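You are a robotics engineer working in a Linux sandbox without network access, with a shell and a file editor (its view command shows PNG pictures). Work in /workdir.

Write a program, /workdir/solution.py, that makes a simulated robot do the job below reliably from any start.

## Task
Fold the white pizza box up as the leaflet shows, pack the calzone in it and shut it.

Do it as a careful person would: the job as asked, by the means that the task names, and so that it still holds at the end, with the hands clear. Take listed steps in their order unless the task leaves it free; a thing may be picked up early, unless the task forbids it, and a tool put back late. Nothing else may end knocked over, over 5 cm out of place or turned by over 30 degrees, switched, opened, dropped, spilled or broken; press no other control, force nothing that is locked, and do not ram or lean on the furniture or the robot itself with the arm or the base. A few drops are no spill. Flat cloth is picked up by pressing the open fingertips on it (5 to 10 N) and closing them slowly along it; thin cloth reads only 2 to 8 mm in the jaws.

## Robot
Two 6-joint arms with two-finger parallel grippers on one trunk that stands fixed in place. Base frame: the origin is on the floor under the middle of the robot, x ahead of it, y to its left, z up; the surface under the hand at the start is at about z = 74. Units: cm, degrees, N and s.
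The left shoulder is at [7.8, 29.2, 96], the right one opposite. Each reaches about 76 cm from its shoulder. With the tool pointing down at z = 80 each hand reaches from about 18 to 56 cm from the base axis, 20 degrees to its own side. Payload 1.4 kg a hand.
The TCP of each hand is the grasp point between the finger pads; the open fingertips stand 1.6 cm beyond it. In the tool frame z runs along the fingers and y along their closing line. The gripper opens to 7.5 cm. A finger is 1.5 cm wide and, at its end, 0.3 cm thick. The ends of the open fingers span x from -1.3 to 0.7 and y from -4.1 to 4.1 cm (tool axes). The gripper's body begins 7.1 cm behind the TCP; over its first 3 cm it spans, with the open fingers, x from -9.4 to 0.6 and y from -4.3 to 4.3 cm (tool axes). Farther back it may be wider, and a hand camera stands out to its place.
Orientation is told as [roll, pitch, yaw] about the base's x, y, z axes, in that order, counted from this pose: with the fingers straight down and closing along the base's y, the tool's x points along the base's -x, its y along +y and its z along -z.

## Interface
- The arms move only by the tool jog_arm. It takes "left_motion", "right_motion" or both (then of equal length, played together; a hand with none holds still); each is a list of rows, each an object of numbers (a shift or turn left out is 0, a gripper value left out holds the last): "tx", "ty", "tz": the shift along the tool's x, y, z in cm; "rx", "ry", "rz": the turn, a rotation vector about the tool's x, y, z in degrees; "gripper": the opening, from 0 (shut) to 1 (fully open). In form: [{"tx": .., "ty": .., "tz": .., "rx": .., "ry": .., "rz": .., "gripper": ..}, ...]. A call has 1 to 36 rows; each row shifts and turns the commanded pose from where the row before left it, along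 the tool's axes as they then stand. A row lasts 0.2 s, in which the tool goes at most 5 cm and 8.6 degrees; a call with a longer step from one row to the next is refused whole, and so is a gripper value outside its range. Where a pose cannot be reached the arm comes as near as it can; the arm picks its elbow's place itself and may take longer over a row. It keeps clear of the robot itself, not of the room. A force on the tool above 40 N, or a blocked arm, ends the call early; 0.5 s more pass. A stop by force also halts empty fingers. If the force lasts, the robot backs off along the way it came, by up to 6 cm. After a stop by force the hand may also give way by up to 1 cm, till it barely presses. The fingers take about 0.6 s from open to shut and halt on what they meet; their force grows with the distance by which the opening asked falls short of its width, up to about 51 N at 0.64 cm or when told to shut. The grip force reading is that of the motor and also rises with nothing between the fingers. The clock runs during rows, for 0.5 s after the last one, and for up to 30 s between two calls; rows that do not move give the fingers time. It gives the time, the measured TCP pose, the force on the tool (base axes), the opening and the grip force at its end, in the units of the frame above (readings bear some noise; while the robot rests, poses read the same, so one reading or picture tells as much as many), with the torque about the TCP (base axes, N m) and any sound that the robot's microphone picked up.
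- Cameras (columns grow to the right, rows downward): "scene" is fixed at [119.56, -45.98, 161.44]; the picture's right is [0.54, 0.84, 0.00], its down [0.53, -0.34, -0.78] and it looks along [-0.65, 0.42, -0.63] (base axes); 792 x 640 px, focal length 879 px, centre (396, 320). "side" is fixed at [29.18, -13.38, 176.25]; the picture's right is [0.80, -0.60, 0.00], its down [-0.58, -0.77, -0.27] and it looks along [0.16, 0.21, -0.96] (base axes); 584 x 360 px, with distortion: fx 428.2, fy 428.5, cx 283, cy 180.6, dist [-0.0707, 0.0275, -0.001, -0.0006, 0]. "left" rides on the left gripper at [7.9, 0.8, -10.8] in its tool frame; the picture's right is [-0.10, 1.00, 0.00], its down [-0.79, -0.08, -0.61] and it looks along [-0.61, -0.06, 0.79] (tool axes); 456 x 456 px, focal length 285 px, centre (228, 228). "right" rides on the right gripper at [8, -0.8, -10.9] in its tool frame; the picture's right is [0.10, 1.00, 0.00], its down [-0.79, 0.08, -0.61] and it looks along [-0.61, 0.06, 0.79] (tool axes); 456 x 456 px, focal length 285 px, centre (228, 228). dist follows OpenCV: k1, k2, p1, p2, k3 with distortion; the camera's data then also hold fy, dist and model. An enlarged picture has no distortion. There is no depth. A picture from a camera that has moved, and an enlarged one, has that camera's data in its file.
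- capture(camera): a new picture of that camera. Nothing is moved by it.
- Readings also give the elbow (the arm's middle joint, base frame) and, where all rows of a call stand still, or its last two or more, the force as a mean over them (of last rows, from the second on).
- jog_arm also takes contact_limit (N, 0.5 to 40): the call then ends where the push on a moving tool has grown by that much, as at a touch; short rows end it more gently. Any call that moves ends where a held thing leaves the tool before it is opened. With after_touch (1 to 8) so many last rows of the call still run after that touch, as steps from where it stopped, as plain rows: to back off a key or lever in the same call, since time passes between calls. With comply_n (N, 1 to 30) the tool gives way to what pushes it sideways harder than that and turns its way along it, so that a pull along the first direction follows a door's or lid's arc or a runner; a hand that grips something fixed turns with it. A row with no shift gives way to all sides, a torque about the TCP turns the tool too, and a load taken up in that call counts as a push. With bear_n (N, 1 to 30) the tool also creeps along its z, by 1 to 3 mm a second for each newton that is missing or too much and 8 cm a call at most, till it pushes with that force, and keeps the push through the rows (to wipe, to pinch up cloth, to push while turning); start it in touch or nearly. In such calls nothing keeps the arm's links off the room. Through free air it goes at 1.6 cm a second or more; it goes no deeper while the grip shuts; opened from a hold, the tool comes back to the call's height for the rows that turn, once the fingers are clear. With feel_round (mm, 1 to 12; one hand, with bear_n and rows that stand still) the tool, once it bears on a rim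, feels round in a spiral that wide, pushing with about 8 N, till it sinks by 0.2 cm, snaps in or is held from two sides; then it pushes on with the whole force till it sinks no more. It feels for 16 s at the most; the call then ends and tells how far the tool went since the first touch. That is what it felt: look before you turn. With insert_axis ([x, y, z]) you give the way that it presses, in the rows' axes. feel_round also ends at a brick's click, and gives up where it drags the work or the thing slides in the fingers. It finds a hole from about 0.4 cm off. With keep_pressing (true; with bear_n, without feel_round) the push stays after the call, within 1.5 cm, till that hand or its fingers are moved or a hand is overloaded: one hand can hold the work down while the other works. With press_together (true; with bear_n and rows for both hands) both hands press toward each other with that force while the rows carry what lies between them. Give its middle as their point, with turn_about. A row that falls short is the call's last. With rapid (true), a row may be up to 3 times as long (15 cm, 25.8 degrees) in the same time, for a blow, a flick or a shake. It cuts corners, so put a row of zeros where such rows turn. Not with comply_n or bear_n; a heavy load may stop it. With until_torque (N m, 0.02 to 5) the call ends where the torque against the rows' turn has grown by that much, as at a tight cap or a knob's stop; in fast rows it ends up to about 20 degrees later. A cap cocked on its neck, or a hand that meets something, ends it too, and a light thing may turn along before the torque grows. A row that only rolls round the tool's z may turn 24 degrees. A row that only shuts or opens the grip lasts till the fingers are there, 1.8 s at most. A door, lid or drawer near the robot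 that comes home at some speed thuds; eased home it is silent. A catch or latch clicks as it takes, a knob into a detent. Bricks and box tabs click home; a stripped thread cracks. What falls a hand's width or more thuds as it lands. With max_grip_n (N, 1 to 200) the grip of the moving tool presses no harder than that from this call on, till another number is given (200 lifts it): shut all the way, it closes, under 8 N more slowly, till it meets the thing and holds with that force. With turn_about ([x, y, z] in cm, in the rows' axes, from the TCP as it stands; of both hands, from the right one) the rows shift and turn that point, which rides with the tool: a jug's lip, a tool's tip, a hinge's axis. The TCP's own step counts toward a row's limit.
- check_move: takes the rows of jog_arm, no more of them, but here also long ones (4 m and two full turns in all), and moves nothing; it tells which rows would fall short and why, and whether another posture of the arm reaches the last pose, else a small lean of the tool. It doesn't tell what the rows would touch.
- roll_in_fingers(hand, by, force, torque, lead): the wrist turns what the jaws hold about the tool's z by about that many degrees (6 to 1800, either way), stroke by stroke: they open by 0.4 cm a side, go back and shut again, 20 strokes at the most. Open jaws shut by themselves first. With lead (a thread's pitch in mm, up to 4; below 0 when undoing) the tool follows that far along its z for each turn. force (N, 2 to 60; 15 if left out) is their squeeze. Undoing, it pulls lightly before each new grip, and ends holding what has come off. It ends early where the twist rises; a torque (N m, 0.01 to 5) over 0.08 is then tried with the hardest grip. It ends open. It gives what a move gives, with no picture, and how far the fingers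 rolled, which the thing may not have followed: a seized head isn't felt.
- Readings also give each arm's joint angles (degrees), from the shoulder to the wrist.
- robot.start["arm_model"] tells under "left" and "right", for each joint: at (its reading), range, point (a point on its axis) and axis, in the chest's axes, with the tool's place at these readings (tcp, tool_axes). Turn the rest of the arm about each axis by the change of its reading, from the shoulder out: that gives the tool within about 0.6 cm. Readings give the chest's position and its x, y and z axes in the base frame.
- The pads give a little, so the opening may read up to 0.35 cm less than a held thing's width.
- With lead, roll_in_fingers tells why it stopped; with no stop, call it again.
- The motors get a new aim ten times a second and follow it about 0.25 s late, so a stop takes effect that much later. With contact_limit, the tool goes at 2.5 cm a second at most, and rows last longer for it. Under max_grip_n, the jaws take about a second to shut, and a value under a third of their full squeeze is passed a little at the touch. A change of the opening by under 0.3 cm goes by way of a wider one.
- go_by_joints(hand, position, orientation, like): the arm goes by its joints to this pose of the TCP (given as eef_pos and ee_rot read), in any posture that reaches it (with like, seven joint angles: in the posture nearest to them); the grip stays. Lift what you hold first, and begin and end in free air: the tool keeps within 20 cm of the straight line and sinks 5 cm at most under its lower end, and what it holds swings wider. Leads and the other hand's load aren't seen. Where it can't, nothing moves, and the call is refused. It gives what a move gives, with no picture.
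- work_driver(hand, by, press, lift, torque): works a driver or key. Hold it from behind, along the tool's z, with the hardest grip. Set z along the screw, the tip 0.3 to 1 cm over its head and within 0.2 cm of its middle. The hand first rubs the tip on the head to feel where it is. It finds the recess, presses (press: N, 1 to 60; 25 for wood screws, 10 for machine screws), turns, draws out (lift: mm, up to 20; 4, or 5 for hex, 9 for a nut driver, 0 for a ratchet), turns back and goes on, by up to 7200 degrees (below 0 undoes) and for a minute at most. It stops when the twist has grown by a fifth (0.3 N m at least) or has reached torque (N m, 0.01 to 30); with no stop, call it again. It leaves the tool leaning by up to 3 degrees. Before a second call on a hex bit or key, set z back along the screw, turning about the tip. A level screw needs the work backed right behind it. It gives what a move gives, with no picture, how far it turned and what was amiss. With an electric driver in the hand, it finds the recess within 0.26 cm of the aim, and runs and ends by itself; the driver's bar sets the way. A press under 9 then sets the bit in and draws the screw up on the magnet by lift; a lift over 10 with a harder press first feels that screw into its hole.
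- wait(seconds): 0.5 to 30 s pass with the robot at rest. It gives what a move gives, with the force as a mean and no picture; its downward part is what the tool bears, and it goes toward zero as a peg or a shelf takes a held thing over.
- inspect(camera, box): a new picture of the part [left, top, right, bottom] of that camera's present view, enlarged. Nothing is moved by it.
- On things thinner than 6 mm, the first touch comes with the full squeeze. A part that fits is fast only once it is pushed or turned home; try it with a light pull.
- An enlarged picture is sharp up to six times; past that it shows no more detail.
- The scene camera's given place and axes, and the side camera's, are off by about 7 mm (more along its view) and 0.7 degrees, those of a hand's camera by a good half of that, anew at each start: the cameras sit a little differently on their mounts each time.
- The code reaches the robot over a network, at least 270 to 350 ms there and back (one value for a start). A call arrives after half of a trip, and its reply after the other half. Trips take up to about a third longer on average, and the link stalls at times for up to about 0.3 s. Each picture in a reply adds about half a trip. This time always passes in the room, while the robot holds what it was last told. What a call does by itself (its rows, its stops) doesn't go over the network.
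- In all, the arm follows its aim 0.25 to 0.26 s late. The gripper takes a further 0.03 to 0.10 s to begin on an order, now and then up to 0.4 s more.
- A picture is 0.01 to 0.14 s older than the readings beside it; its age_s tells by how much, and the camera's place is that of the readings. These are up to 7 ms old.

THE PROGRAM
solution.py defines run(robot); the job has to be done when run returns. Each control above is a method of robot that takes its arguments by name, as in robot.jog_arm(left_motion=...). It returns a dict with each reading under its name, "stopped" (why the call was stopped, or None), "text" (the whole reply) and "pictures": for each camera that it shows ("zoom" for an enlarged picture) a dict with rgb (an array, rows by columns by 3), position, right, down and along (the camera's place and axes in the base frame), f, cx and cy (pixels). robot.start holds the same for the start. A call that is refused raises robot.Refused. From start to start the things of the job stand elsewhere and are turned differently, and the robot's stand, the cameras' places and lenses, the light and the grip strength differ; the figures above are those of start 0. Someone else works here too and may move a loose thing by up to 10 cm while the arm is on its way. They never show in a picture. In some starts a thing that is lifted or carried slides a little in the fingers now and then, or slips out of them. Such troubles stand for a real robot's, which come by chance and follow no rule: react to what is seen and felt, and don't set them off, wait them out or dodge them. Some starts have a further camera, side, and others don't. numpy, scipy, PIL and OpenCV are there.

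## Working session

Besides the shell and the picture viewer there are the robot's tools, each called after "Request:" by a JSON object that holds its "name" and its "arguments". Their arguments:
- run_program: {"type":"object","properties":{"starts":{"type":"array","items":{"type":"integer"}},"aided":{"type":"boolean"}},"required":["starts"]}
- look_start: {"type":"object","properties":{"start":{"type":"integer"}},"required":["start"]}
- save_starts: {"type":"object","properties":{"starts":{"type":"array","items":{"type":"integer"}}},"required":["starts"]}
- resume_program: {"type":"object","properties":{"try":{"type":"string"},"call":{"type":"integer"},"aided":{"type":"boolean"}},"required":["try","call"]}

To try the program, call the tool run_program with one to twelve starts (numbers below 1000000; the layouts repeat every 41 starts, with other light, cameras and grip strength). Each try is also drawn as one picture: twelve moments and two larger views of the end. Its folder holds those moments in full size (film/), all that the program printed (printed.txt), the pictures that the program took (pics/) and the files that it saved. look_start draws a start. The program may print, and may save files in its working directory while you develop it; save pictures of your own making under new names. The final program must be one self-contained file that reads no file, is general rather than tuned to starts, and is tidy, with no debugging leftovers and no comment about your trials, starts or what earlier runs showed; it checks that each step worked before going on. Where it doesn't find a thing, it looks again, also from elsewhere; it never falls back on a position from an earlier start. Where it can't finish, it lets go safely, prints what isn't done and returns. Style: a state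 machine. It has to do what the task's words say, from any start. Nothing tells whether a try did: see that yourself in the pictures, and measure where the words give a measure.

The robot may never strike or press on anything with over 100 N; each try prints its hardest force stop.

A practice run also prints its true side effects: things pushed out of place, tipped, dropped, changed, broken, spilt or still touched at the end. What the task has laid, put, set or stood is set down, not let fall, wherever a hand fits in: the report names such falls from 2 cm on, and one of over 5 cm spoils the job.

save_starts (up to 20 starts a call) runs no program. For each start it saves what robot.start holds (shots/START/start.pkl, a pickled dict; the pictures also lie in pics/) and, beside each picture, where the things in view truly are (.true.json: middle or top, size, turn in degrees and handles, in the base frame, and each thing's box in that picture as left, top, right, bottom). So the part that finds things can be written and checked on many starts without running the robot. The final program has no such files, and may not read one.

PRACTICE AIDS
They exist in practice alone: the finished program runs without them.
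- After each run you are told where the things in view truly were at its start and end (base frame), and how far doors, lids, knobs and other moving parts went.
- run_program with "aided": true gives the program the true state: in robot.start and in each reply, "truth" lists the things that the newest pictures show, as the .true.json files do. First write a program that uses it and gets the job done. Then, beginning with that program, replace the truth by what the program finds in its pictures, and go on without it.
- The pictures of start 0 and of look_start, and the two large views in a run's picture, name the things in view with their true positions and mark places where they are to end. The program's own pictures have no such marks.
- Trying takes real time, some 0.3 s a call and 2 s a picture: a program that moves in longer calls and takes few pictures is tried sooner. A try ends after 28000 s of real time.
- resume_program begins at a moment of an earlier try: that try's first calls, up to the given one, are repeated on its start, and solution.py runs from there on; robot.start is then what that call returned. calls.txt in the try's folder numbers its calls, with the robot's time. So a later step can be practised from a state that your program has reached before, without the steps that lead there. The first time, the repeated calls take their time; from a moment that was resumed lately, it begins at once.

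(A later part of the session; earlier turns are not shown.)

View /workdir/v/m.png

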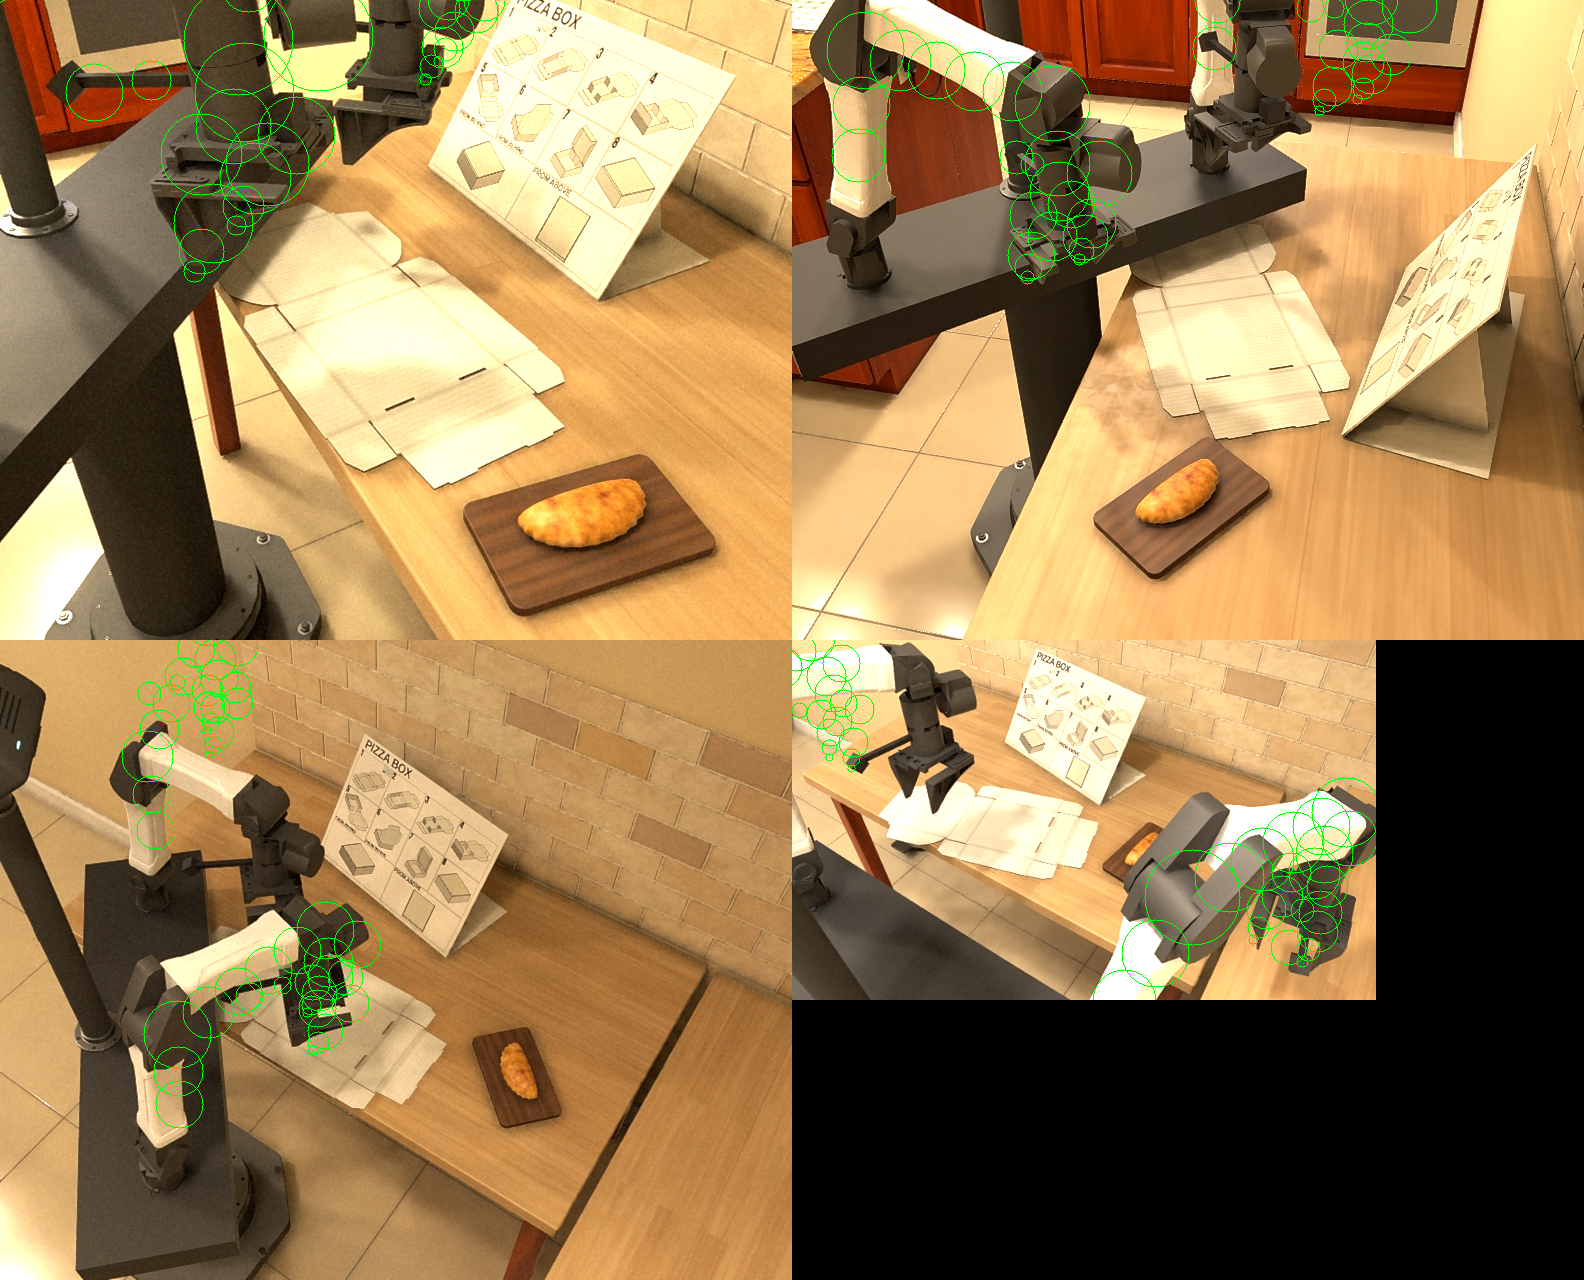

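```bash
cd /workdir && ls && cat src/a_base.py && cat src/b_arm.py && cat t1.py && cat mk.py
```

```text
__pycache__
a1.py
a2.py
a3.py
core.py
fit22.pkl
kin.py
lay.py
lg
lib.py
mk.py
mz.py
pics
runs
shots
solution.py
src
start0
t1.py
tools.py
v
vis.py
"""Folds the pizza box as the leaflet shows, packs the calzone in it and shuts it."""
import itertools
from collections import namedtuple

import cv2
import numpy as np
from scipy.optimize import least_squares
from scipy.spatial.transform import Rotation

TABLE = 74.0
X, Y, Z = np.eye(3)
HANDS = ('left', 'right')
OTHER = {'left': 'right', 'right': 'left'}


class Trouble(Exception):
    """A step could not be carried out as planned."""


# ---------------------------------------------------------------- geometry

def unit(v):
    v = np.asarray(v, float)
    return v / (np.linalg.norm(v, axis=-1, keepdims=True) + 1e-12)


def sin(degrees):
    return np.sin(np.radians(degrees))


def cos(degrees):
    return np.cos(np.radians(degrees))


def bearing(v):
    return np.degrees(np.arctan2(v[..., 1], v[..., 0]))


def level(degrees):
    """The level unit vector with this bearing."""
    return np.stack([cos(degrees), sin(degrees), np.zeros(np.shape(degrees))], -1)


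def wrap(degrees, period=360):
    return (degrees + period / 2) % period - period / 2


def turn(axis, degrees):
    """Rotation matrices about one axis, for one angle or an array of them."""
    x, y, z = unit(axis)
    cross = np.array([[0, -z, y], [z, 0, -x], [-y, x, 0]])
    degrees = np.asarray(degrees, float)[..., None, None]
    return np.eye(3) + sin(degrees) * cross + (1 - cos(degrees)) * (cross @ cross)


def from_vector(degrees):
    return Rotation.from_rotvec(np.radians(degrees)).as_matrix()


def to_vector(matrix):
    return np.degrees(Rotation.from_matrix(matrix).as_rotvec())


def apply(matrix, v):
    return (matrix @ np.asarray(v, float)[..., None])[..., 0]


def inverse(matrix):
    return np.swapaxes(matrix, -1, -2)


def tool(along, closing):
    """Tool axes with the fingers along one direction, closing as nearly as possible along another."""
    z = unit(along)
    x = unit(np.cross(closing, z))
    z = np.broadcast_to(z, x.shape)
    return np.stack([x, np.cross(z, x), z], -1)


# ---------------------------------------------------------------- the arms

JOINTS = [0, 1, 3, 4, 5, 6]
DOWN = np.diag([-1.0, 1.0, -1.0])
TIP = 1.6
JAWS = 7.5
STIFFNESS = np.array([75, 75, 75, 13, 12, 10.0])
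# Balls (x, y, z, radius) round the hand, in tool axes from the middle between the fingertips.
HAND_BALLS = np.array([
    (-0.3, 0, -0.8, 0.9), (-1.2, 0, -2.8, 1.8), (-2.6, 0, -5.6, 3.0),
    (-1.8, 2.6, -10.5, 3.0), (-1.8, -2.6, -10.5, 3.0), (-7.0, 2.6, -10.5, 3.0), (-7.0, -2.6, -10.5, 3.0),
    (-4.4, 0, -14.5, 3.6), (-4.4, 0, -18.2, 3.8), (3.0, 0, -14.5, 1.5), (8.2, 0, -13.0, 2.2)])
LINK_RADII = np.array([3.8, 4.2, 3.4, 3.4, 3.4, 3.6, 4.6, 3.6, 3.6])
RADII = np.r_[HAND_BALLS[:3, 3], HAND_BALLS[:, 3], LINK_RADII]
FINGER_BALLS = 6


class Arm:
    """Kinematics of one arm. A pose is the point between the fingertips and the tool's axes."""

    def __init__(self, start, hand):
        model = start['arm_model'][hand]
        at = np.array(model['at'])[JOINTS]
        points = np.array(model['point'])[JOINTS] + start['chest position']
        self.limits = np.array(model['range'], float)[JOINTS]
        self.foot = points[0] * [1, 1, 0]
        flat = (points - self.foot) @ turn(Z, at[0])
        upper, fore = flat[2] - flat[1], flat[3] - flat[2]
        self.shoulder = flat[1] * [1, 0, 1]
        self.upper, self.fore = np.linalg.norm(upper), np.linalg.norm(fore)
        self.bend = np.degrees(np.arctan2(fore[0], fore[2])) - at[1] - at[2]
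        pitch = at[1:4].sum()
        down = np.array([sin(pitch), 0, cos(pitch)])
        self.neck = (flat[4] - flat[3]) @ down
        wrist = points[3] + self.neck * apply(turn(Z, at[0]), down)
        self.hand = np.array(model['tool_axes']) @ (np.add(model['tcp'], start['chest position']) - wrist) + TIP * Z
        self.offsets, self.sag = np.zeros(6), np.zeros(6)

    def chain(self, q):
        """Points on the six joint axes, the axes, and the pose."""
        q = np.asarray(q, float)
        out, side = level(q[..., 0]), level(q[..., 0] + 90)

        def ray(angle):
            return out * sin(angle)[..., None] + Z * cos(angle)[..., None]

        pitch = q[..., 1:4].sum(-1)
        shoulder = self.foot + out * self.shoulder[0] + Z * self.shoulder[2]
        elbow = shoulder + self.upper * ray(q[..., 1])
        neck = elbow + self.fore * ray(q[..., 1] + q[..., 2] + self.bend)
        wrist = neck + self.neck * ray(pitch)
        axes = turn(Z, q[..., 0]) @ turn(Y, pitch - 180) @ turn(X, 90 - q[..., 4]) @ turn(Z, -q[..., 5]) @ DOWN
        points = np.stack([self.foot + 0 * out, shoulder, elbow, neck, wrist, wrist], -2)
        lines = np.stack([Z + 0 * out, side, side, side, ray(pitch + 90), axes[..., 2]], -2)
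        return points, lines, wrist + apply(axes, self.hand), axes

    def pose(self, q):
        return self.chain(q)[2:]

    def solve(self, tip, axes):
        """Joint angles for poses, and how many degrees they keep from the nearest limit."""
        wrist = tip - apply(axes, self.hand) - self.foot
        q1 = bearing(wrist)
        local = turn(Z, -q1) @ axes @ DOWN
        pitch = 180 + np.degrees(np.arctan2(local[..., 0, 2], local[..., 2, 2]))
        q5 = 90 + np.degrees(np.arcsin(np.clip(local[..., 1, 2], -1, 1)))
        q6 = -np.degrees(np.arctan2(local[..., 1, 0], local[..., 1, 1]))
        out = np.hypot(wrist[..., 0], wrist[..., 1]) - self.shoulder[0] - self.neck * sin(pitch)
        up = wrist[..., 2] - self.shoulder[2] - self.neck * cos(pitch)
        stretch = (out ** 2 + up ** 2 - self.upper ** 2 - self.fore ** 2) / (2 * self.upper * self.fore)
        elbow = np.degrees(np.arccos(np.clip(stretch, -1, 1)))
        q2 = np.degrees(np.arctan2(out, up) - np.arctan2(self.fore * sin(elbow), self.upper + self.fore * cos(elbow)))
        q3 = elbow - self.bend
        q = np.stack(np.broadcast_arrays(q1, q2, q3, pitch - q2 - q3, q5, q6), -1)
        room = np.minimum(q - self.limits[:, 0], self.limits[:, 1] - q).min(-1)
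        return q, np.minimum(room, (elbow - 22) / 2 - 100 * np.maximum(stretch - 1, 0))

    def balls(self, q, gap=0.0):
        """Middles of the balls that enclose the arm; their radii are RADII."""
        points, lines, tip, axes = self.chain(q)
        half = np.asarray(gap, float)[..., None, None] / 2 * Y
        fingers = HAND_BALLS[:3, :3]
        local = np.concatenate([fingers - half, fingers + half, HAND_BALLS[3:, :3] + 0 * half], -2)
        shoulder, elbow, neck, wrist = (points[..., k, :] for k in range(1, 5))
        links = [wrist - 5.5 * lines[..., 4, :], neck]
        links += [neck + (elbow - neck) * share for share in (0.2, 0.4, 0.6, 0.8, 1.0)]
        links += [elbow + (shoulder - elbow) * share for share in (0.3, 0.6)]
        return np.concatenate([tip[..., None, :] + local @ inverse(axes), np.stack(links, -2)], -2)

    def load(self, q):
        """Torque of the arm's own weight on each joint, N m."""
        points, lines, tip, axes = self.chain(q)
        middles = [(points[..., 1, :] + points[..., 2, :]) / 2, (points[..., 2, :] + points[..., 3, :]) / 2,
                   points[..., 4, :], points[..., 4, :], tip + apply(axes, [-4, 0, -12.6])]
        total = 0
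        for link, (mass, middle) in enumerate(zip((1.3, 0.9, 0.4, 0.4, 0.75), middles), 1):
            torque = np.sum(lines * np.cross(middle[..., None, :] - points, -0.0981 * mass * Z), -1)
            total = total + torque * (np.arange(6) <= link)
        return total

    def error(self, q):
        """True joint angles less those that the motors read."""
        return self.offsets + self.sag * self.load(q)

    def command(self, tip, axes, force):
        """The pose to ask for, so that the fingertips truly stand at this one and press with this force."""
        q = self.solve(tip, axes)[0]
        points, lines = self.chain(q)[:2]
        torque = np.sum(lines * np.cross(tip[..., None, :] - points, force[..., None, :]), -1) / 100
        return self.pose(np.clip(q - self.error(q) + np.degrees(torque / STIFFNESS), *self.limits.T))


def ball_gap(these, those):
    """The least distance between two arms' balls; leading dimensions broadcast."""
    between = np.linalg.norm(these[..., :, None, :] - those[..., None, :, :], axis=-1)
    return (between - RADII[:, None] - RADII).min((-1, -2))
from core import *; import pickle, tools
ims=[]
for s,cam in ((22,'scene'),(0,'scene'),(14,'scene'),(9,'side')):
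    st=pickle.load(open(f'shots/{s}/start.pkl','rb')); c=st['pictures'][cam]; im=c['rgb'][...,::-1].copy(); im=np.clip(im*1.6,0,255).astype(np.uint8)
    for h in HANDS:
        A=Arm(st,h); q=np.array(st[h+'_joint angles'])[JOINTS]; t,R=A.pose(q)
        Rr=Rotation.from_euler('xyz',st[h+'_ee_rot'],degrees=True).as_matrix()@DOWN
        print(h,(t-1.6*R[:,2]-st[h+'_eef_pos']).round(2),to_vector(R@Rr.T).round(2),(A.solve(t,R)[0]-q).round(3),A.hand.round(2),round(A.neck,2),round(A.bend,2),round(A.upper,2),round(A.fore,2),A.shoulder.round(2),A.foot)
        for p,r in zip(A.balls(q,7.5),RADII):
            d=(p-c['position'])@c['along']; cv2.circle(im,tuple(tools.project(c,p).astype(int).tolist()),int(r*c['f']/d),(0,255,0),1)
    ims.append(im)
tools.montage(ims,'v/m.png',2,1)
import glob
open('/workdir/core.py','w').write(''.join(open(f).read() for f in sorted(glob.glob('/workdir/src/*.py'))))
```

```bash
cd /workdir && cat lib.py && cat kin.py
```

```text
import numpy as np, cv2, json
from scipy.spatial.transform import Rotation as Rot
from tools import project
import builtins
def print(*a):
    with open('log.txt','a') as f: builtins.print(*a,file=f)
R0=np.diag([-1.,1.,-1.])
def unit(v): v=np.asarray(v,float); return v/np.linalg.norm(v)
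def rot(axis,deg): return Rot.from_rotvec(unit(axis)*np.radians(deg)).as_matrix()
def rpy2R(a): return Rot.from_euler('xyz',a,degrees=True).as_matrix()@R0
def R2rpy(R): return Rot.from_matrix(R@R0.T).as_euler('xyz',degrees=True)
def rotvec(R): return np.degrees(Rot.from_matrix(R).as_rotvec())
def frame(z,x=None,y=None):
    z=unit(z)
    if x is not None:
        x=unit(np.asarray(x)-z*np.dot(x,z)); y=np.cross(z,x)
    else:
        y=unit(np.asarray(y)-z*np.dot(y,z)); x=np.cross(y,z)
    return np.stack([x,y,z],1)
class Bot:
    def __init__(s,robot,cmd=None):
        s.robot=robot; s.r=robot.start; s.truth={}
        s.note(robot.start)
        s.cmd={h:s.pose(h) for h in('left','right')}
        if cmd: s.cmd.update(cmd)
        s.n=0
    def note(s,r):
        if 'left_eef_pos' in r: s.r=r
        for t in r.get('truth') or []: s.truth[t['name'].replace('white pizza box','box').replace('box ','')]=t
    def pose(s,h): return np.array(s.r[h+'_eef_pos'],float),rpy2R(s.r[h+'_ee_rot'])
    def rows(s,h,way,step,turn):
        p,R=s.cmd[h]; out=[]
        for w in way:
            q,Q=np.asarray(w[0],float),w[1]; g=w[2] if len(w)>2 else None
            rv=rotvec(R.T@Q)
            n=max(1,int(np.ceil(max(np.linalg.norm(q-p)/step,np.linalg.norm(rv)/turn)-1e-6)))
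            for i in range(n):
                out.append((p+(q-p)*(i+1)/n,R@Rot.from_rotvec(np.radians(rv)*(i+1)/n).as_matrix(),g))
            p,R=q,Q
        return out
    def move(s,step=3,turn=8,hold=0,opts={},**ways):
        paths={h:s.rows(h,w,step,turn) for h,w in ways.items()}
        n=max(len(p) for p in paths.values())+hold
        for h,p in paths.items(): p+= [p[-1]]*(n-len(p))
        for k in range(0,n,36):
            args={}
            for h,path in paths.items():
                p,R=s.cmd[h]; rows=[]
                for q,Q,g in path[k:k+36]:
                    t=R.T@(q-p); rv=rotvec(R.T@Q)
                    row=dict(zip(('tx','ty','tz','rx','ry','rz'),[round(float(v),4) for v in (*t,*rv)]))
                    if g is not None: row['gripper']=float(g)
                    rows.append(row); p,R=q,Q
                s.cmd[h]=(p,R); args[h+'_motion']=rows
            r=s.robot.jog_arm(**args,**opts); s.note(r); s.n+=1
            extra=[l for l in r['text'].split('\n') if not l.startswith(('time','left_','right_','chest','stops so far')) and 'joints allow' not in l]
            if extra: print('  !!',extra)
            if r['stopped'] or 'out of reach' in r['text']:
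                r['stopped']=r['stopped'] or 'reach'; print('  STOP',r['stopped'])
                for h in paths: s.cmd[h]=s.pose(h)
                break
        return s.r
    def show(s,h,tag=''):
        p,R=s.pose(h); c,C=s.cmd[h]
        print(f"{tag} t={s.r['time']} {h} p={p.round(2)} cmd-p={(c-p).round(2)} drot={rotvec(C@R.T).round(1)} F={s.r[h+'_contact_force']} g={s.r[h+'_grip_width']} q={s.r[h+'_joint angles']}")
    def cap(s,cam):
        r=s.robot.capture(camera=cam); s.note(r); s.n+=1; return r['pictures'][cam]
    def zoom(s,cam,P,size):
        c=s.cams[cam]; uv=project(c,np.array(P)); d=np.dot(np.array(P)-c['position'],c['along']); w=size*c['f']/d/2
        H,W=c['rgb'].shape[:2]
        b=[int(max(0,uv[0]-w)),int(max(0,uv[1]-w*H/W)),int(min(W,uv[0]+w)),int(min(H,uv[1]+w*H/W))]
        r=s.robot.inspect(camera=cam,box=b); s.note(r); s.n+=1; return r['pictures']['zoom']
    def angles(s):
        return {k:t['now'] for k,t in s.truth.items() if 'now' in t and abs(t['now'])>0.5}
np.set_printoptions(suppress=True,precision=2,linewidth=200)
Z=np.array([0,0,1.])
def tcp(tip,R): return np.asarray(tip,float)-1.6*R[:,2]
def W(tip,R,g=None): return (tcp(tip,R),R,g)
class Box:
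    def __init__(s,c,yaw):
        s.c=np.array([c[0],c[1],74.0]); s.R=rot(Z,yaw); s.u=s.R[:,0]; s.v=s.R[:,1]; s.yaw=yaw
    def __call__(s,u,v,z=0): return s.c+s.R@np.array([u,v,z])
    def inv(s,p): return s.R.T@(np.asarray(p)-s.c)
def truebox(b): t=b.truth['box']; return Box(t['centre'],t['yaw'])
def tip(b,h): p,R=b.pose(h); return p+1.6*R[:,2]
def rep(b,h,tag,B):
    p,R=b.pose(h); c,C=b.cmd[h]; t=b.truth['box']
    print(f"{tag} #{b.n} {h[0]} tip={B.inv(tip(b,h))} cmd={B.inv(c+1.6*C[:,2])} F={B.R.T@b.r[h+'_contact_force']} g={b.r[h+'_grip_width']} box={B.inv(t['centre'])},{t['yaw']},{t['tilt']}",b.angles())
from kin import *
CAL22={'left':([-0.8,-0.44,-0.02,0.71,-0.18,1.1],[0,0.02,0.09,0.68,0.07,0.79]),'right':([1.25,-4.26,4.09,-5.53,0.61,-1.45],[0,0.24,-0.1,0.22,2.13,0.4])}
class CBot(Bot):
    """commands and readings in calibrated fingertip poses"""
    def __init__(s,robot,st,cal,cmd=None):
        s.K={h:Kin(st,h) for h in cal}; s.cal=cal; s.cams=st['pictures']
        super().__init__(robot,cmd)
        s.goal={h:s.true(h) for h in cal}
    def q(s,h): return np.array(s.r[h+'_joint angles'])[J6]
    def dq(s,h,q): return np.array(s.cal[h][0])+np.array(s.cal[h][1])*s.K[h].grav(q)
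    def true(s,h):
        q=s.q(h); K=s.K[h]; p,R=s.pose(h); p0,R0_,_,_=K.fk(q); p1,R1,_,_=K.fk(q+s.dq(h,q))
        return p1+(p-p0)+1.6*R1[:,2],R1
    def go(s,step=3,turn=7,hold=0,opts={},**ways):
        out={}
        for h,way in ways.items():
            K=s.K[h]; q=s.q(h); p,R=s.goal[h]; path=[]
            for w in way:
                t,Q=np.asarray(w[0],float),w[1]; g=w[2] if len(w)>2 else None
                rv=rotvec(R.T@Q); n=max(1,int(np.ceil(max(np.linalg.norm(tcp(t,Q)-tcp(p,R))/step,np.linalg.norm(rv)/turn)-1e-6)))
                for i in range(1,n+1):
                    Ri=R@Rot.from_rotvec(np.radians(rv)*i/n).as_matrix(); pi=tcp(p+(t-p)*i/n,Ri)
                    q,e=K.ik(pi,Ri,q)
                    if e>.3 and i==n: print('  IK short',h,round(e,1),q)
                    a,A,_,_=K.fk(q); c,C,_,_=K.fk(q-s.dq(h,q))
                    path.append((pi+c-a,C@A.T@Ri,g))
                p,R=t,Q
            s.goal[h]=(p,R); out[h]=path
        r=s.move(step=4.9,turn=8.5,hold=hold,opts=opts,**out)
        if r['stopped']:
            for h in ways: s.goal[h]=s.true(h)
        return r
def rep(b,h,tag,B):
    p,R=b.true(h); t=b.truth['box']
    f=lambda v,n=1:'('+' '.join(f'{x:.{n}f}' for x in v)+')'
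    print(f"{tag} #{b.n} {h[0]} tip{f(B.inv(p),2)} cmd{f(B.inv(b.goal[h][0]))} F{f(B.R.T@b.r[h+'_contact_force'],0)} g{b.r[h+'_grip_width']} box{f(B.inv(t['centre']))},{t['yaw']},{t['tilt']}",' '.join(f"{''.join(w[0] for w in k.split())}={v}" for k,v in b.angles().items()))
def lean(d,deg): return -Z*np.cos(np.radians(deg))+unit(d)*np.sin(np.radians(deg))
def hz(b,h,box=(108,110,348,270)):
    r=b.robot.inspect(camera=h,box=list(box)); b.note(r); b.n+=1; return r['pictures']['zoom']
import pickle
def st22(): return pickle.load(open('/workdir/shots/22/start.pkl','rb'))
def tb(b):
    t=b.truth; c=t['box']['centre']
    if 'lid' in t and 'front wall' in t:
        v=np.array(t['back wall']['pivot'])-np.array(t['front wall']['pivot']); return Box(c,np.degrees(np.arctan2(v[1],v[0]))-90)
    return Box(c,t['box']['yaw'])
def look(b,cam='scene'):
    b.cap(cam); return tb(b)
def sync(b,h): b.cmd[h]=b.pose(h); b.goal[h]=b.true(h)
def pin(b,h,P,R,n=10,g=0):
    b.go(**{h:[(P+Z*6,R,g)]},opts=dict(max_grip_n=200)); sync(b,h)
    b.go(**{h:[(P+Z*.5,R)]},step=2)
    b.go(**{h:[(P+Z*.5,R)]},hold=5,opts=dict(bear_n=n,keep_pressing=True,insert_axis=[float(x) for x in R.T@-Z]))
def unpin(b,h,up=8):
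    sync(b,h); p,R=b.goal[h]; b.go(**{h:[(p+Z*up,R)]}); sync(b,h)
def pinch(b,h,H,d,L,x,roll=30,n=12,z=-3.0):
    R=frame(-Z,x=x); c=H+d*(L+.7-3.75); ax=np.cross(d,Z)
    b.go(**{h:[(c+Z*3,R,1)]},opts=dict(max_grip_n=200)); sync(b,h)
    I=c-d*3.4
    way=[(c+Z*.3,R),(c+Z*z,R),(c+Z*z,R)]+[(c+Z*z,R,0)]*6
    for a in np.arange(3,roll+.1,3):
        Q=rot(ax,a); way.append((I+Q@(c-I)+Z*z,Q@R))
    b.go(**{h:way},step=1.2,opts=dict(max_grip_n=n))
def release(b,h,up=5):
    p,R=b.goal[h]; b.go(**{h:[(p,R,1)]},opts=dict(max_grip_n=200)); t,_=b.true(h)
    b.go(**{h:[(t+Z*up,R)]}); sync(b,h)
def arc(H,d,a,r=4.3,o=0.4):
    a=np.radians(a); return H+d*(r*np.cos(a)+o*np.sin(a))+Z*(.15+r*np.sin(a)-o*np.cos(a))
STIFF=np.array([70,70,70,13,12,10.])
def _go(s,step=3,turn=7,hold=0,opts={},**ways):
    out={}
    if not hasattr(s,'F'): s.F={h:np.zeros(3) for h in s.K}
    for h,way in ways.items():
        K=s.K[h]; q=s.q(h); p,R=s.goal[h]; F=s.F[h]; path=[]
        for w in way:
            t,Q=np.asarray(w[0],float),w[1]; g=w[2] if len(w)>2 else None; G=np.asarray(w[3],float) if len(w)>3 else np.zeros(3)
            rv=rotvec(R.T@Q); n=max(1,int(np.ceil(max(np.linalg.norm(tcp(t,Q)-tcp(p,R))/step,np.linalg.norm(rv)/turn,np.linalg.norm(G-F)/4)-1e-6)))
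            for i in range(1,n+1):
                Ri=R@Rot.from_rotvec(np.radians(rv)*i/n).as_matrix(); ti=p+(t-p)*i/n; pi=tcp(ti,Ri)
                q,e=K.ik(pi,Ri,q)
                if e>.3 and i==n: print('  IK short',h,round(e,1),q)
                a,A,P,Ax=K.fk(q); tau=np.cross(Ax,ti-P)@(F+(G-F)*i/n)/100
                c,C,_,_=K.fk(np.clip(q-s.dq(h,q)+np.degrees(tau/STIFF),K.lim[:,0],K.lim[:,1]))
                path.append((c,C,g))
            p,R,F=t,Q,G
        s.goal[h]=(p,R); s.F[h]=F; out[h]=path
    r=s.move(step=4.9,turn=8.5,hold=hold,opts=opts,**out)
    if r['stopped']:
        for h in ways: s.goal[h]=s.true(h); s.F[h]=np.zeros(3)
    return r
CBot.go=_go
def sync(b,h):
    p,R,_,_=b.K[h].fk(b.q(h)); b.cmd[h]=(p,R); b.goal[h]=b.true(h)
def pin(b,h,P,R,n=10,g=0):
    b.go(**{h:[(P+Z*5,R,g)]},opts=dict(max_grip_n=200)); sync(b,h)
    b.go(**{h:[(P,R),(P,R,None,-Z*n)]},step=2)
def unpin(b,h,up=8):
    p,R=b.goal[h]; b.go(**{h:[(p,R),(p+Z*up,R)]}); sync(b,h)
def pinch(b,h,H,d,L,x,roll=30,n=12,f=12,tilt=None):
    R=frame(-Z,x=x) if tilt is None else frame(tilt,y=frame(-Z,x=x)[:,1]); c=H+d*(L+.7-3.75)+Z*.1; ax=np.cross(d,Z); F=-Z*f
    b.go(**{h:[(c+Z*3,R,1)]},opts=dict(max_grip_n=200)); sync(b,h)
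    I=c-d*3.4
    way=[(c,R),(c,R,None,F),(c,R,None,F)]+[(c,R,0,F)]*6
    for a in np.arange(3,roll+.1,3):
        Q=rot(ax,a); way.append((I+Q@(c-I),Q@R,None,F))
    b.go(**{h:way},step=1.2,opts=dict(max_grip_n=n))
def release(b,h,up=5):
    p,R=b.goal[h]; b.go(**{h:[(p,R,1,b.F[h])]},opts=dict(max_grip_n=200))
    b.go(**{h:[(p,R),(p+Z*up,R)]}); sync(b,h)
def nrm(d,a): a=np.radians(a); return -d*np.sin(a)+Z*np.cos(a)
def margin(K,q): return np.min(np.minimum(q-K.lim[:,0],K.lim[:,1]-q))
def solve(b,h,t,R):
    K=b.K[h]; best=None
    az=np.degrees(np.arctan2(t[1]-K.pt[0][1],t[0]-K.pt[0][0]))
    for j6 in (0,-90,90):
        q,e=K.ik(tcp(t,R),R,[az,40,70,50,90,j6])
        if best is None or e<best[1]: best=(q,e)
        if e<.02: break
    return best
def pick(b,h,pts,z,y,tilts=(0,10,-10,20,-20,30,-30),signs=(1,-1),want=12):
    best=None
    for s in signs:
        for t in tilts:
            R=frame(z,y=np.asarray(y)*s); R=rot(R[:,1],t)@R; m=99
            for p in pts:
                q,e=solve(b,h,p,R); m=min(m,margin(b.K[h],q)-e*10)
            c=abs(t)*.3+3*max(0,want-m)+abs(q[5])*.02
            if best is None or c<best[0]: best=(c,R,s,t,m)
    if best[4]<2: print('  pick poor',h,best[2:])
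    return best[1]
def travel(b,h,t,R,g=None,high=86):
    K=b.K[h]; p,Q=b.goal[h]; t=np.asarray(t,float)
    if p[2]<high-1 : b.go(**{h:[(np.r_[p[:2],high],Q)]})
    top=np.r_[t[:2],max(high,t[2])]
    q0=b.q(h); q1,e=solve(b,h,top,R); n=int(np.abs(q1-q0).max()/5)+1; way=[]
    for i in range(1,n+1):
        c,C,_,_=K.fk(q0+(q1-q0)*i/n); way.append((c+1.6*C[:,2],C,g))
    b.go(**{h:way+[(t,R,g)]},opts=dict(max_grip_n=200)); sync(b,h)
def pin(b,h,P,z,y,n=12,g=0,**k):
    R=pick(b,h,[P,P+Z*10],z,y,**k); travel(b,h,P+Z*3,R,g)
    b.go(**{h:[(P,R),(P,R,None,-Z*n)]},step=2)
def lift(b,h,H,d,L,top=60,N=7,beta=10,f=3,**k):
    E=H+d*L; y=d*np.cos(np.radians(beta))-Z*np.sin(np.radians(beta)); off=-y*3.75
    R=pick(b,h,[E+off,E+off+Z*10],lean(-d,beta),y,**k)
    travel(b,h,E+d*1+Z*2+off,R,1)
    way=[(E+d*.9+off,R),(E+d*.9+off,R,None,-Z*5),(E+off,R,None,-Z*5-d*2),(E+off,R,None,-Z*4-d*(N+1)),(E+off,R,None,-Z*1-d*N)]
    for a in np.arange(4,top+1,4):
        r=rot(np.cross(d,Z),a)@d; way.append((H+r*L+off,R,None,-r*N*min(1,max(0,(60-a)/30))+nrm(d,a)*f*min(1,.4+a/12)))
    b.go(**{h:way},step=1,hold=1); return R,off
def sweep(b,h,H,d,a0,a1,r=4.3,beta=15,f=3,**k):
    R=pick(b,h,[H+d*6,H-d*4,H+Z*10],lean(-d,beta),d,**k)
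    travel(b,h,arc(H,d,a0-10,r+2.5),R,0)
    b.go(**{h:[(arc(H,d,a0-10,r),R)]+[(arc(H,d,a,r,.3),R,None,nrm(d,a)*f*(.7+a/170)) for a in np.linspace(a0,a1,int((a1-a0)/10)+1)]},step=1,hold=2); return R
def away(b,h):
    p,R=b.goal[h]; s=1 if h=='left' else -1
    travel(b,h,[30,s*32,92],frame(lean([1,0,0],10),y=[0,1,0]))
def pinch(b,h,H,d,L,roll=36,n=13,f=18,bias=3,slack=.6,dbg=None,**k):
    ax=np.cross(d,Z); c=H+d*(L+slack-3.75)+Z*.15; I=c-d*3.75+Z*.15; Q0=rot(ax,-bias)
    best=None; K=b.K[h]
    for s in (1,-1):
        for t in (0,10,-10,20,-20,30):
            R=frame(-Z,y=d*s); R=rot(R[:,1],t)@R
            m=min(margin(K,q)-e*10 for q,e in (solve(b,h,c,R),solve(b,h,c+Z*8,R),solve(b,h,c+Z*2,rot(ax,roll)@R)))
            cost=abs(t)*.3+3*max(0,10-m)
            if best is None or cost<best[0]: best=(cost,R,s,t,m)
    R=best[1]; print('  pinch',h,best[2:]); F=-Z*f
    travel(b,h,c+Z*2,Q0@R,1)
    way=[(c,Q0@R),(c,Q0@R,None,F)]+[(c,Q0@R,None,F)]
    if dbg: b.go(**{h:way},step=1.2); dbg('down'); way=[]
    way+=[(c,Q0@R,0,F)]*6
    if dbg: b.go(**{h:way},step=1.2,opts=dict(max_grip_n=n)); dbg('shut'); way=[]
    for a in np.arange(0,roll+.1,3):
        Q=rot(ax,a); way.append((I+Q@(c-I),Q@R,None,F))
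    b.go(**{h:way},step=1.2,opts=dict(max_grip_n=n))
    if dbg: dbg('rolled')
    p,Q=b.goal[h]; t=b.true(h)[0]
    b.go(**{h:[(p,Q,None,F*.3),(p+Z*.5,Q,1),(p+Z*2+d,Q),(p+Z*7+d*2,R)]},opts=dict(max_grip_n=200)); sync(b,h)
def ear(b,h,B,s,e,wall=77,dbg=None,gap=1.2):
    d=B.u*s; o=B.v*e; z=2.8; C=B(s*(8.65+z/np.tan(np.radians(wall))),8.82*e,z)
    P=lambda a,r=4.2,back=.6:C+(o*np.cos(np.radians(a))-d*np.sin(np.radians(a)))*r+(d*np.cos(np.radians(a))+o*np.sin(np.radians(a)))*back
    T=lambda a:-(d*np.cos(np.radians(a))+o*np.sin(np.radians(a)))
    off=d*3.9
    R0_=frame(-Z,x=-o); R=pick(b,h,[P(0)+off,P(0)+off+Z*8,P(130)+off],-Z,R0_[:,1],signs=(1,),tilts=(0,10,-10,20,-20))
    travel(b,h,P(0,4.2,2.2)+off,R,1)
    b.go(**{h:[(P(a)+off,R,None,T(a)*1.7) for a in range(0,61,15)]},step=1); dbg('60')
    b.go(**{h:[(P(a)+off,R,None,T(a)*1.7) for a in range(75,121,15)]},step=1); dbg('120')
    M=C-o*3.4-d*.5
    b.go(**{h:[(M,R,gap/7.5)]},step=.5,hold=4,opts=dict(max_grip_n=12)); dbg('squeeze')
    b.go(**{h:[(M,R,.6)]},hold=3); b.go(**{h:[(M+Z*6,R)]}); dbg('free')
def ear(b,h,B,s,e,x,wall=80,dbg=None,top=160,hold=0):
    d=B.u*s; o=B.v*e; z=1.4; C=B(s*(8.65+z/np.tan(np.radians(wall))),8.82*e,z)
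    T=lambda a:-(d*np.cos(np.radians(a))+o*np.sin(np.radians(a)))
    P=lambda a,r=4.3,back=.6:C+(o*np.cos(np.radians(a))-d*np.sin(np.radians(a)))*r-T(a)*back
    def O(a):
        tv=.85 if x@o>0 else .1
        return frame(-Z-d*.38*np.tanh(2*np.cos(np.radians(a)))-o*tv,x=x)
    travel(b,h,P(0,4.3,2.2),O(0),0)
    W=lambda a:(P(a),O(a),None,T(a)*2)
    b.go(**{h:[W(a) for a in range(0,61,15)]},step=1); dbg('60')
    b.go(**{h:[W(a) for a in range(75,121,15)]},step=1); dbg('120')
    b.go(**{h:[W(a) for a in range(130,top+1,10)]},step=1,hold=2); dbg('top')
    if hold: b.note(b.robot.wait(seconds=hold))
    b.go(**{h:[(P(top,4.3,2),O(top)),(P(top,6.5,3),O(top)),(P(top,6.5,3)+Z*6,O(top))]}); dbg('free')
def wall(b,w,B,s,hold):
    d=B.u*s; H=B(8.65*s,0); R=pick(b,w,[H+d*6,H-d*4,H+Z*10],lean(-d,15),d)
    travel(b,w,arc(H,d,50,4.5),R,0)
    b.go(**{w:[(arc(H,d,a,4.5,.3),R,None,nrm(d,a)*5) for a in range(70,151,10)]},step=1,hold=1); b.cap(w); rep(b,w,'top',B)
    for t in hold: b.note(b.robot.wait(seconds=t))
    b.cap(w); rep(b,w,'held',B)
    b.go(**{w:[(arc(H,d,a,4.6,.6),R) for a in range(140,59,-15)]+[(H+d*4+Z*9,R)]},step=1.5); b.cap(w); rep(b,w,'off',B)
import numpy as np
from scipy.spatial.transform import Rotation as Rot
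J6=[0,1,3,4,5,6]
def rodr(a,t):
    K=np.array([[0,-a[2],a[1]],[a[2],0,-a[0]],[-a[1],a[0],0]]); return np.eye(3)+np.sin(t)*K+(1-np.cos(t))*K@K
class Kin:
    def __init__(s,st,h):
        m=st['arm_model'][h]; c=np.array(st['chest position'])
        s.q0=np.array(m['at'])[J6]; s.lim=np.array(m['range'])[J6]; s.pt=np.array(m['point'])[J6]+c
        s.ax=np.array(m['axis'])[J6]; s.ax/=np.linalg.norm(s.ax,axis=1,keepdims=True)
        s.p0=np.array(m['tcp'])+c; u,_,v=np.linalg.svd(np.array(m['tool_axes']).T); s.R0=u@v
    def fk(s,q):
        R=np.eye(3); t=np.zeros(3); P=[];A=[]
        for i in range(6):
            p=R@s.pt[i]+t; a=R@s.ax[i]; P.append(p); A.append(a)
            D=rodr(a,np.radians(q[i]-s.q0[i])); R=D@R; t=D@(t-p)+p
        return R@s.p0+t,R@s.R0,np.array(P),np.array(A)
    def grav(s,q):
        p,R,P,A=s.fk(q); g=np.array([0,0,-9.81])/100
        ms=[(1,1.3,(P[1]+P[2])/2),(2,0.9,(P[2]+P[3])/2),(3,0.4,P[4]),(4,0.4,P[5]),(5,0.75,p+R@[-4,0,-11])]
        return np.array([sum(m*np.dot(A[i],np.cross(c-P[i],g)) for j,m,c in ms if j>=i) for i in range(6)])
    def ik(s,p,R,q):
        q=np.array(q,float)
        for it in range(40):
            c,C,P,A=s.fk(q); e=np.r_[p-c,20*Rot.from_matrix(R@C.T).as_rotvec()]
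            if np.abs(e).max()<.005: break
            J=np.vstack([np.cross(A,c-P).T,20*A.T])
            d=np.degrees(J.T@np.linalg.solve(J@J.T+np.eye(6)*.5,e)); d*=min(1,20/np.abs(d).max())
            q=np.clip(q+d,s.lim[:,0],s.lim[:,1])
        return q,np.linalg.norm(e)
```

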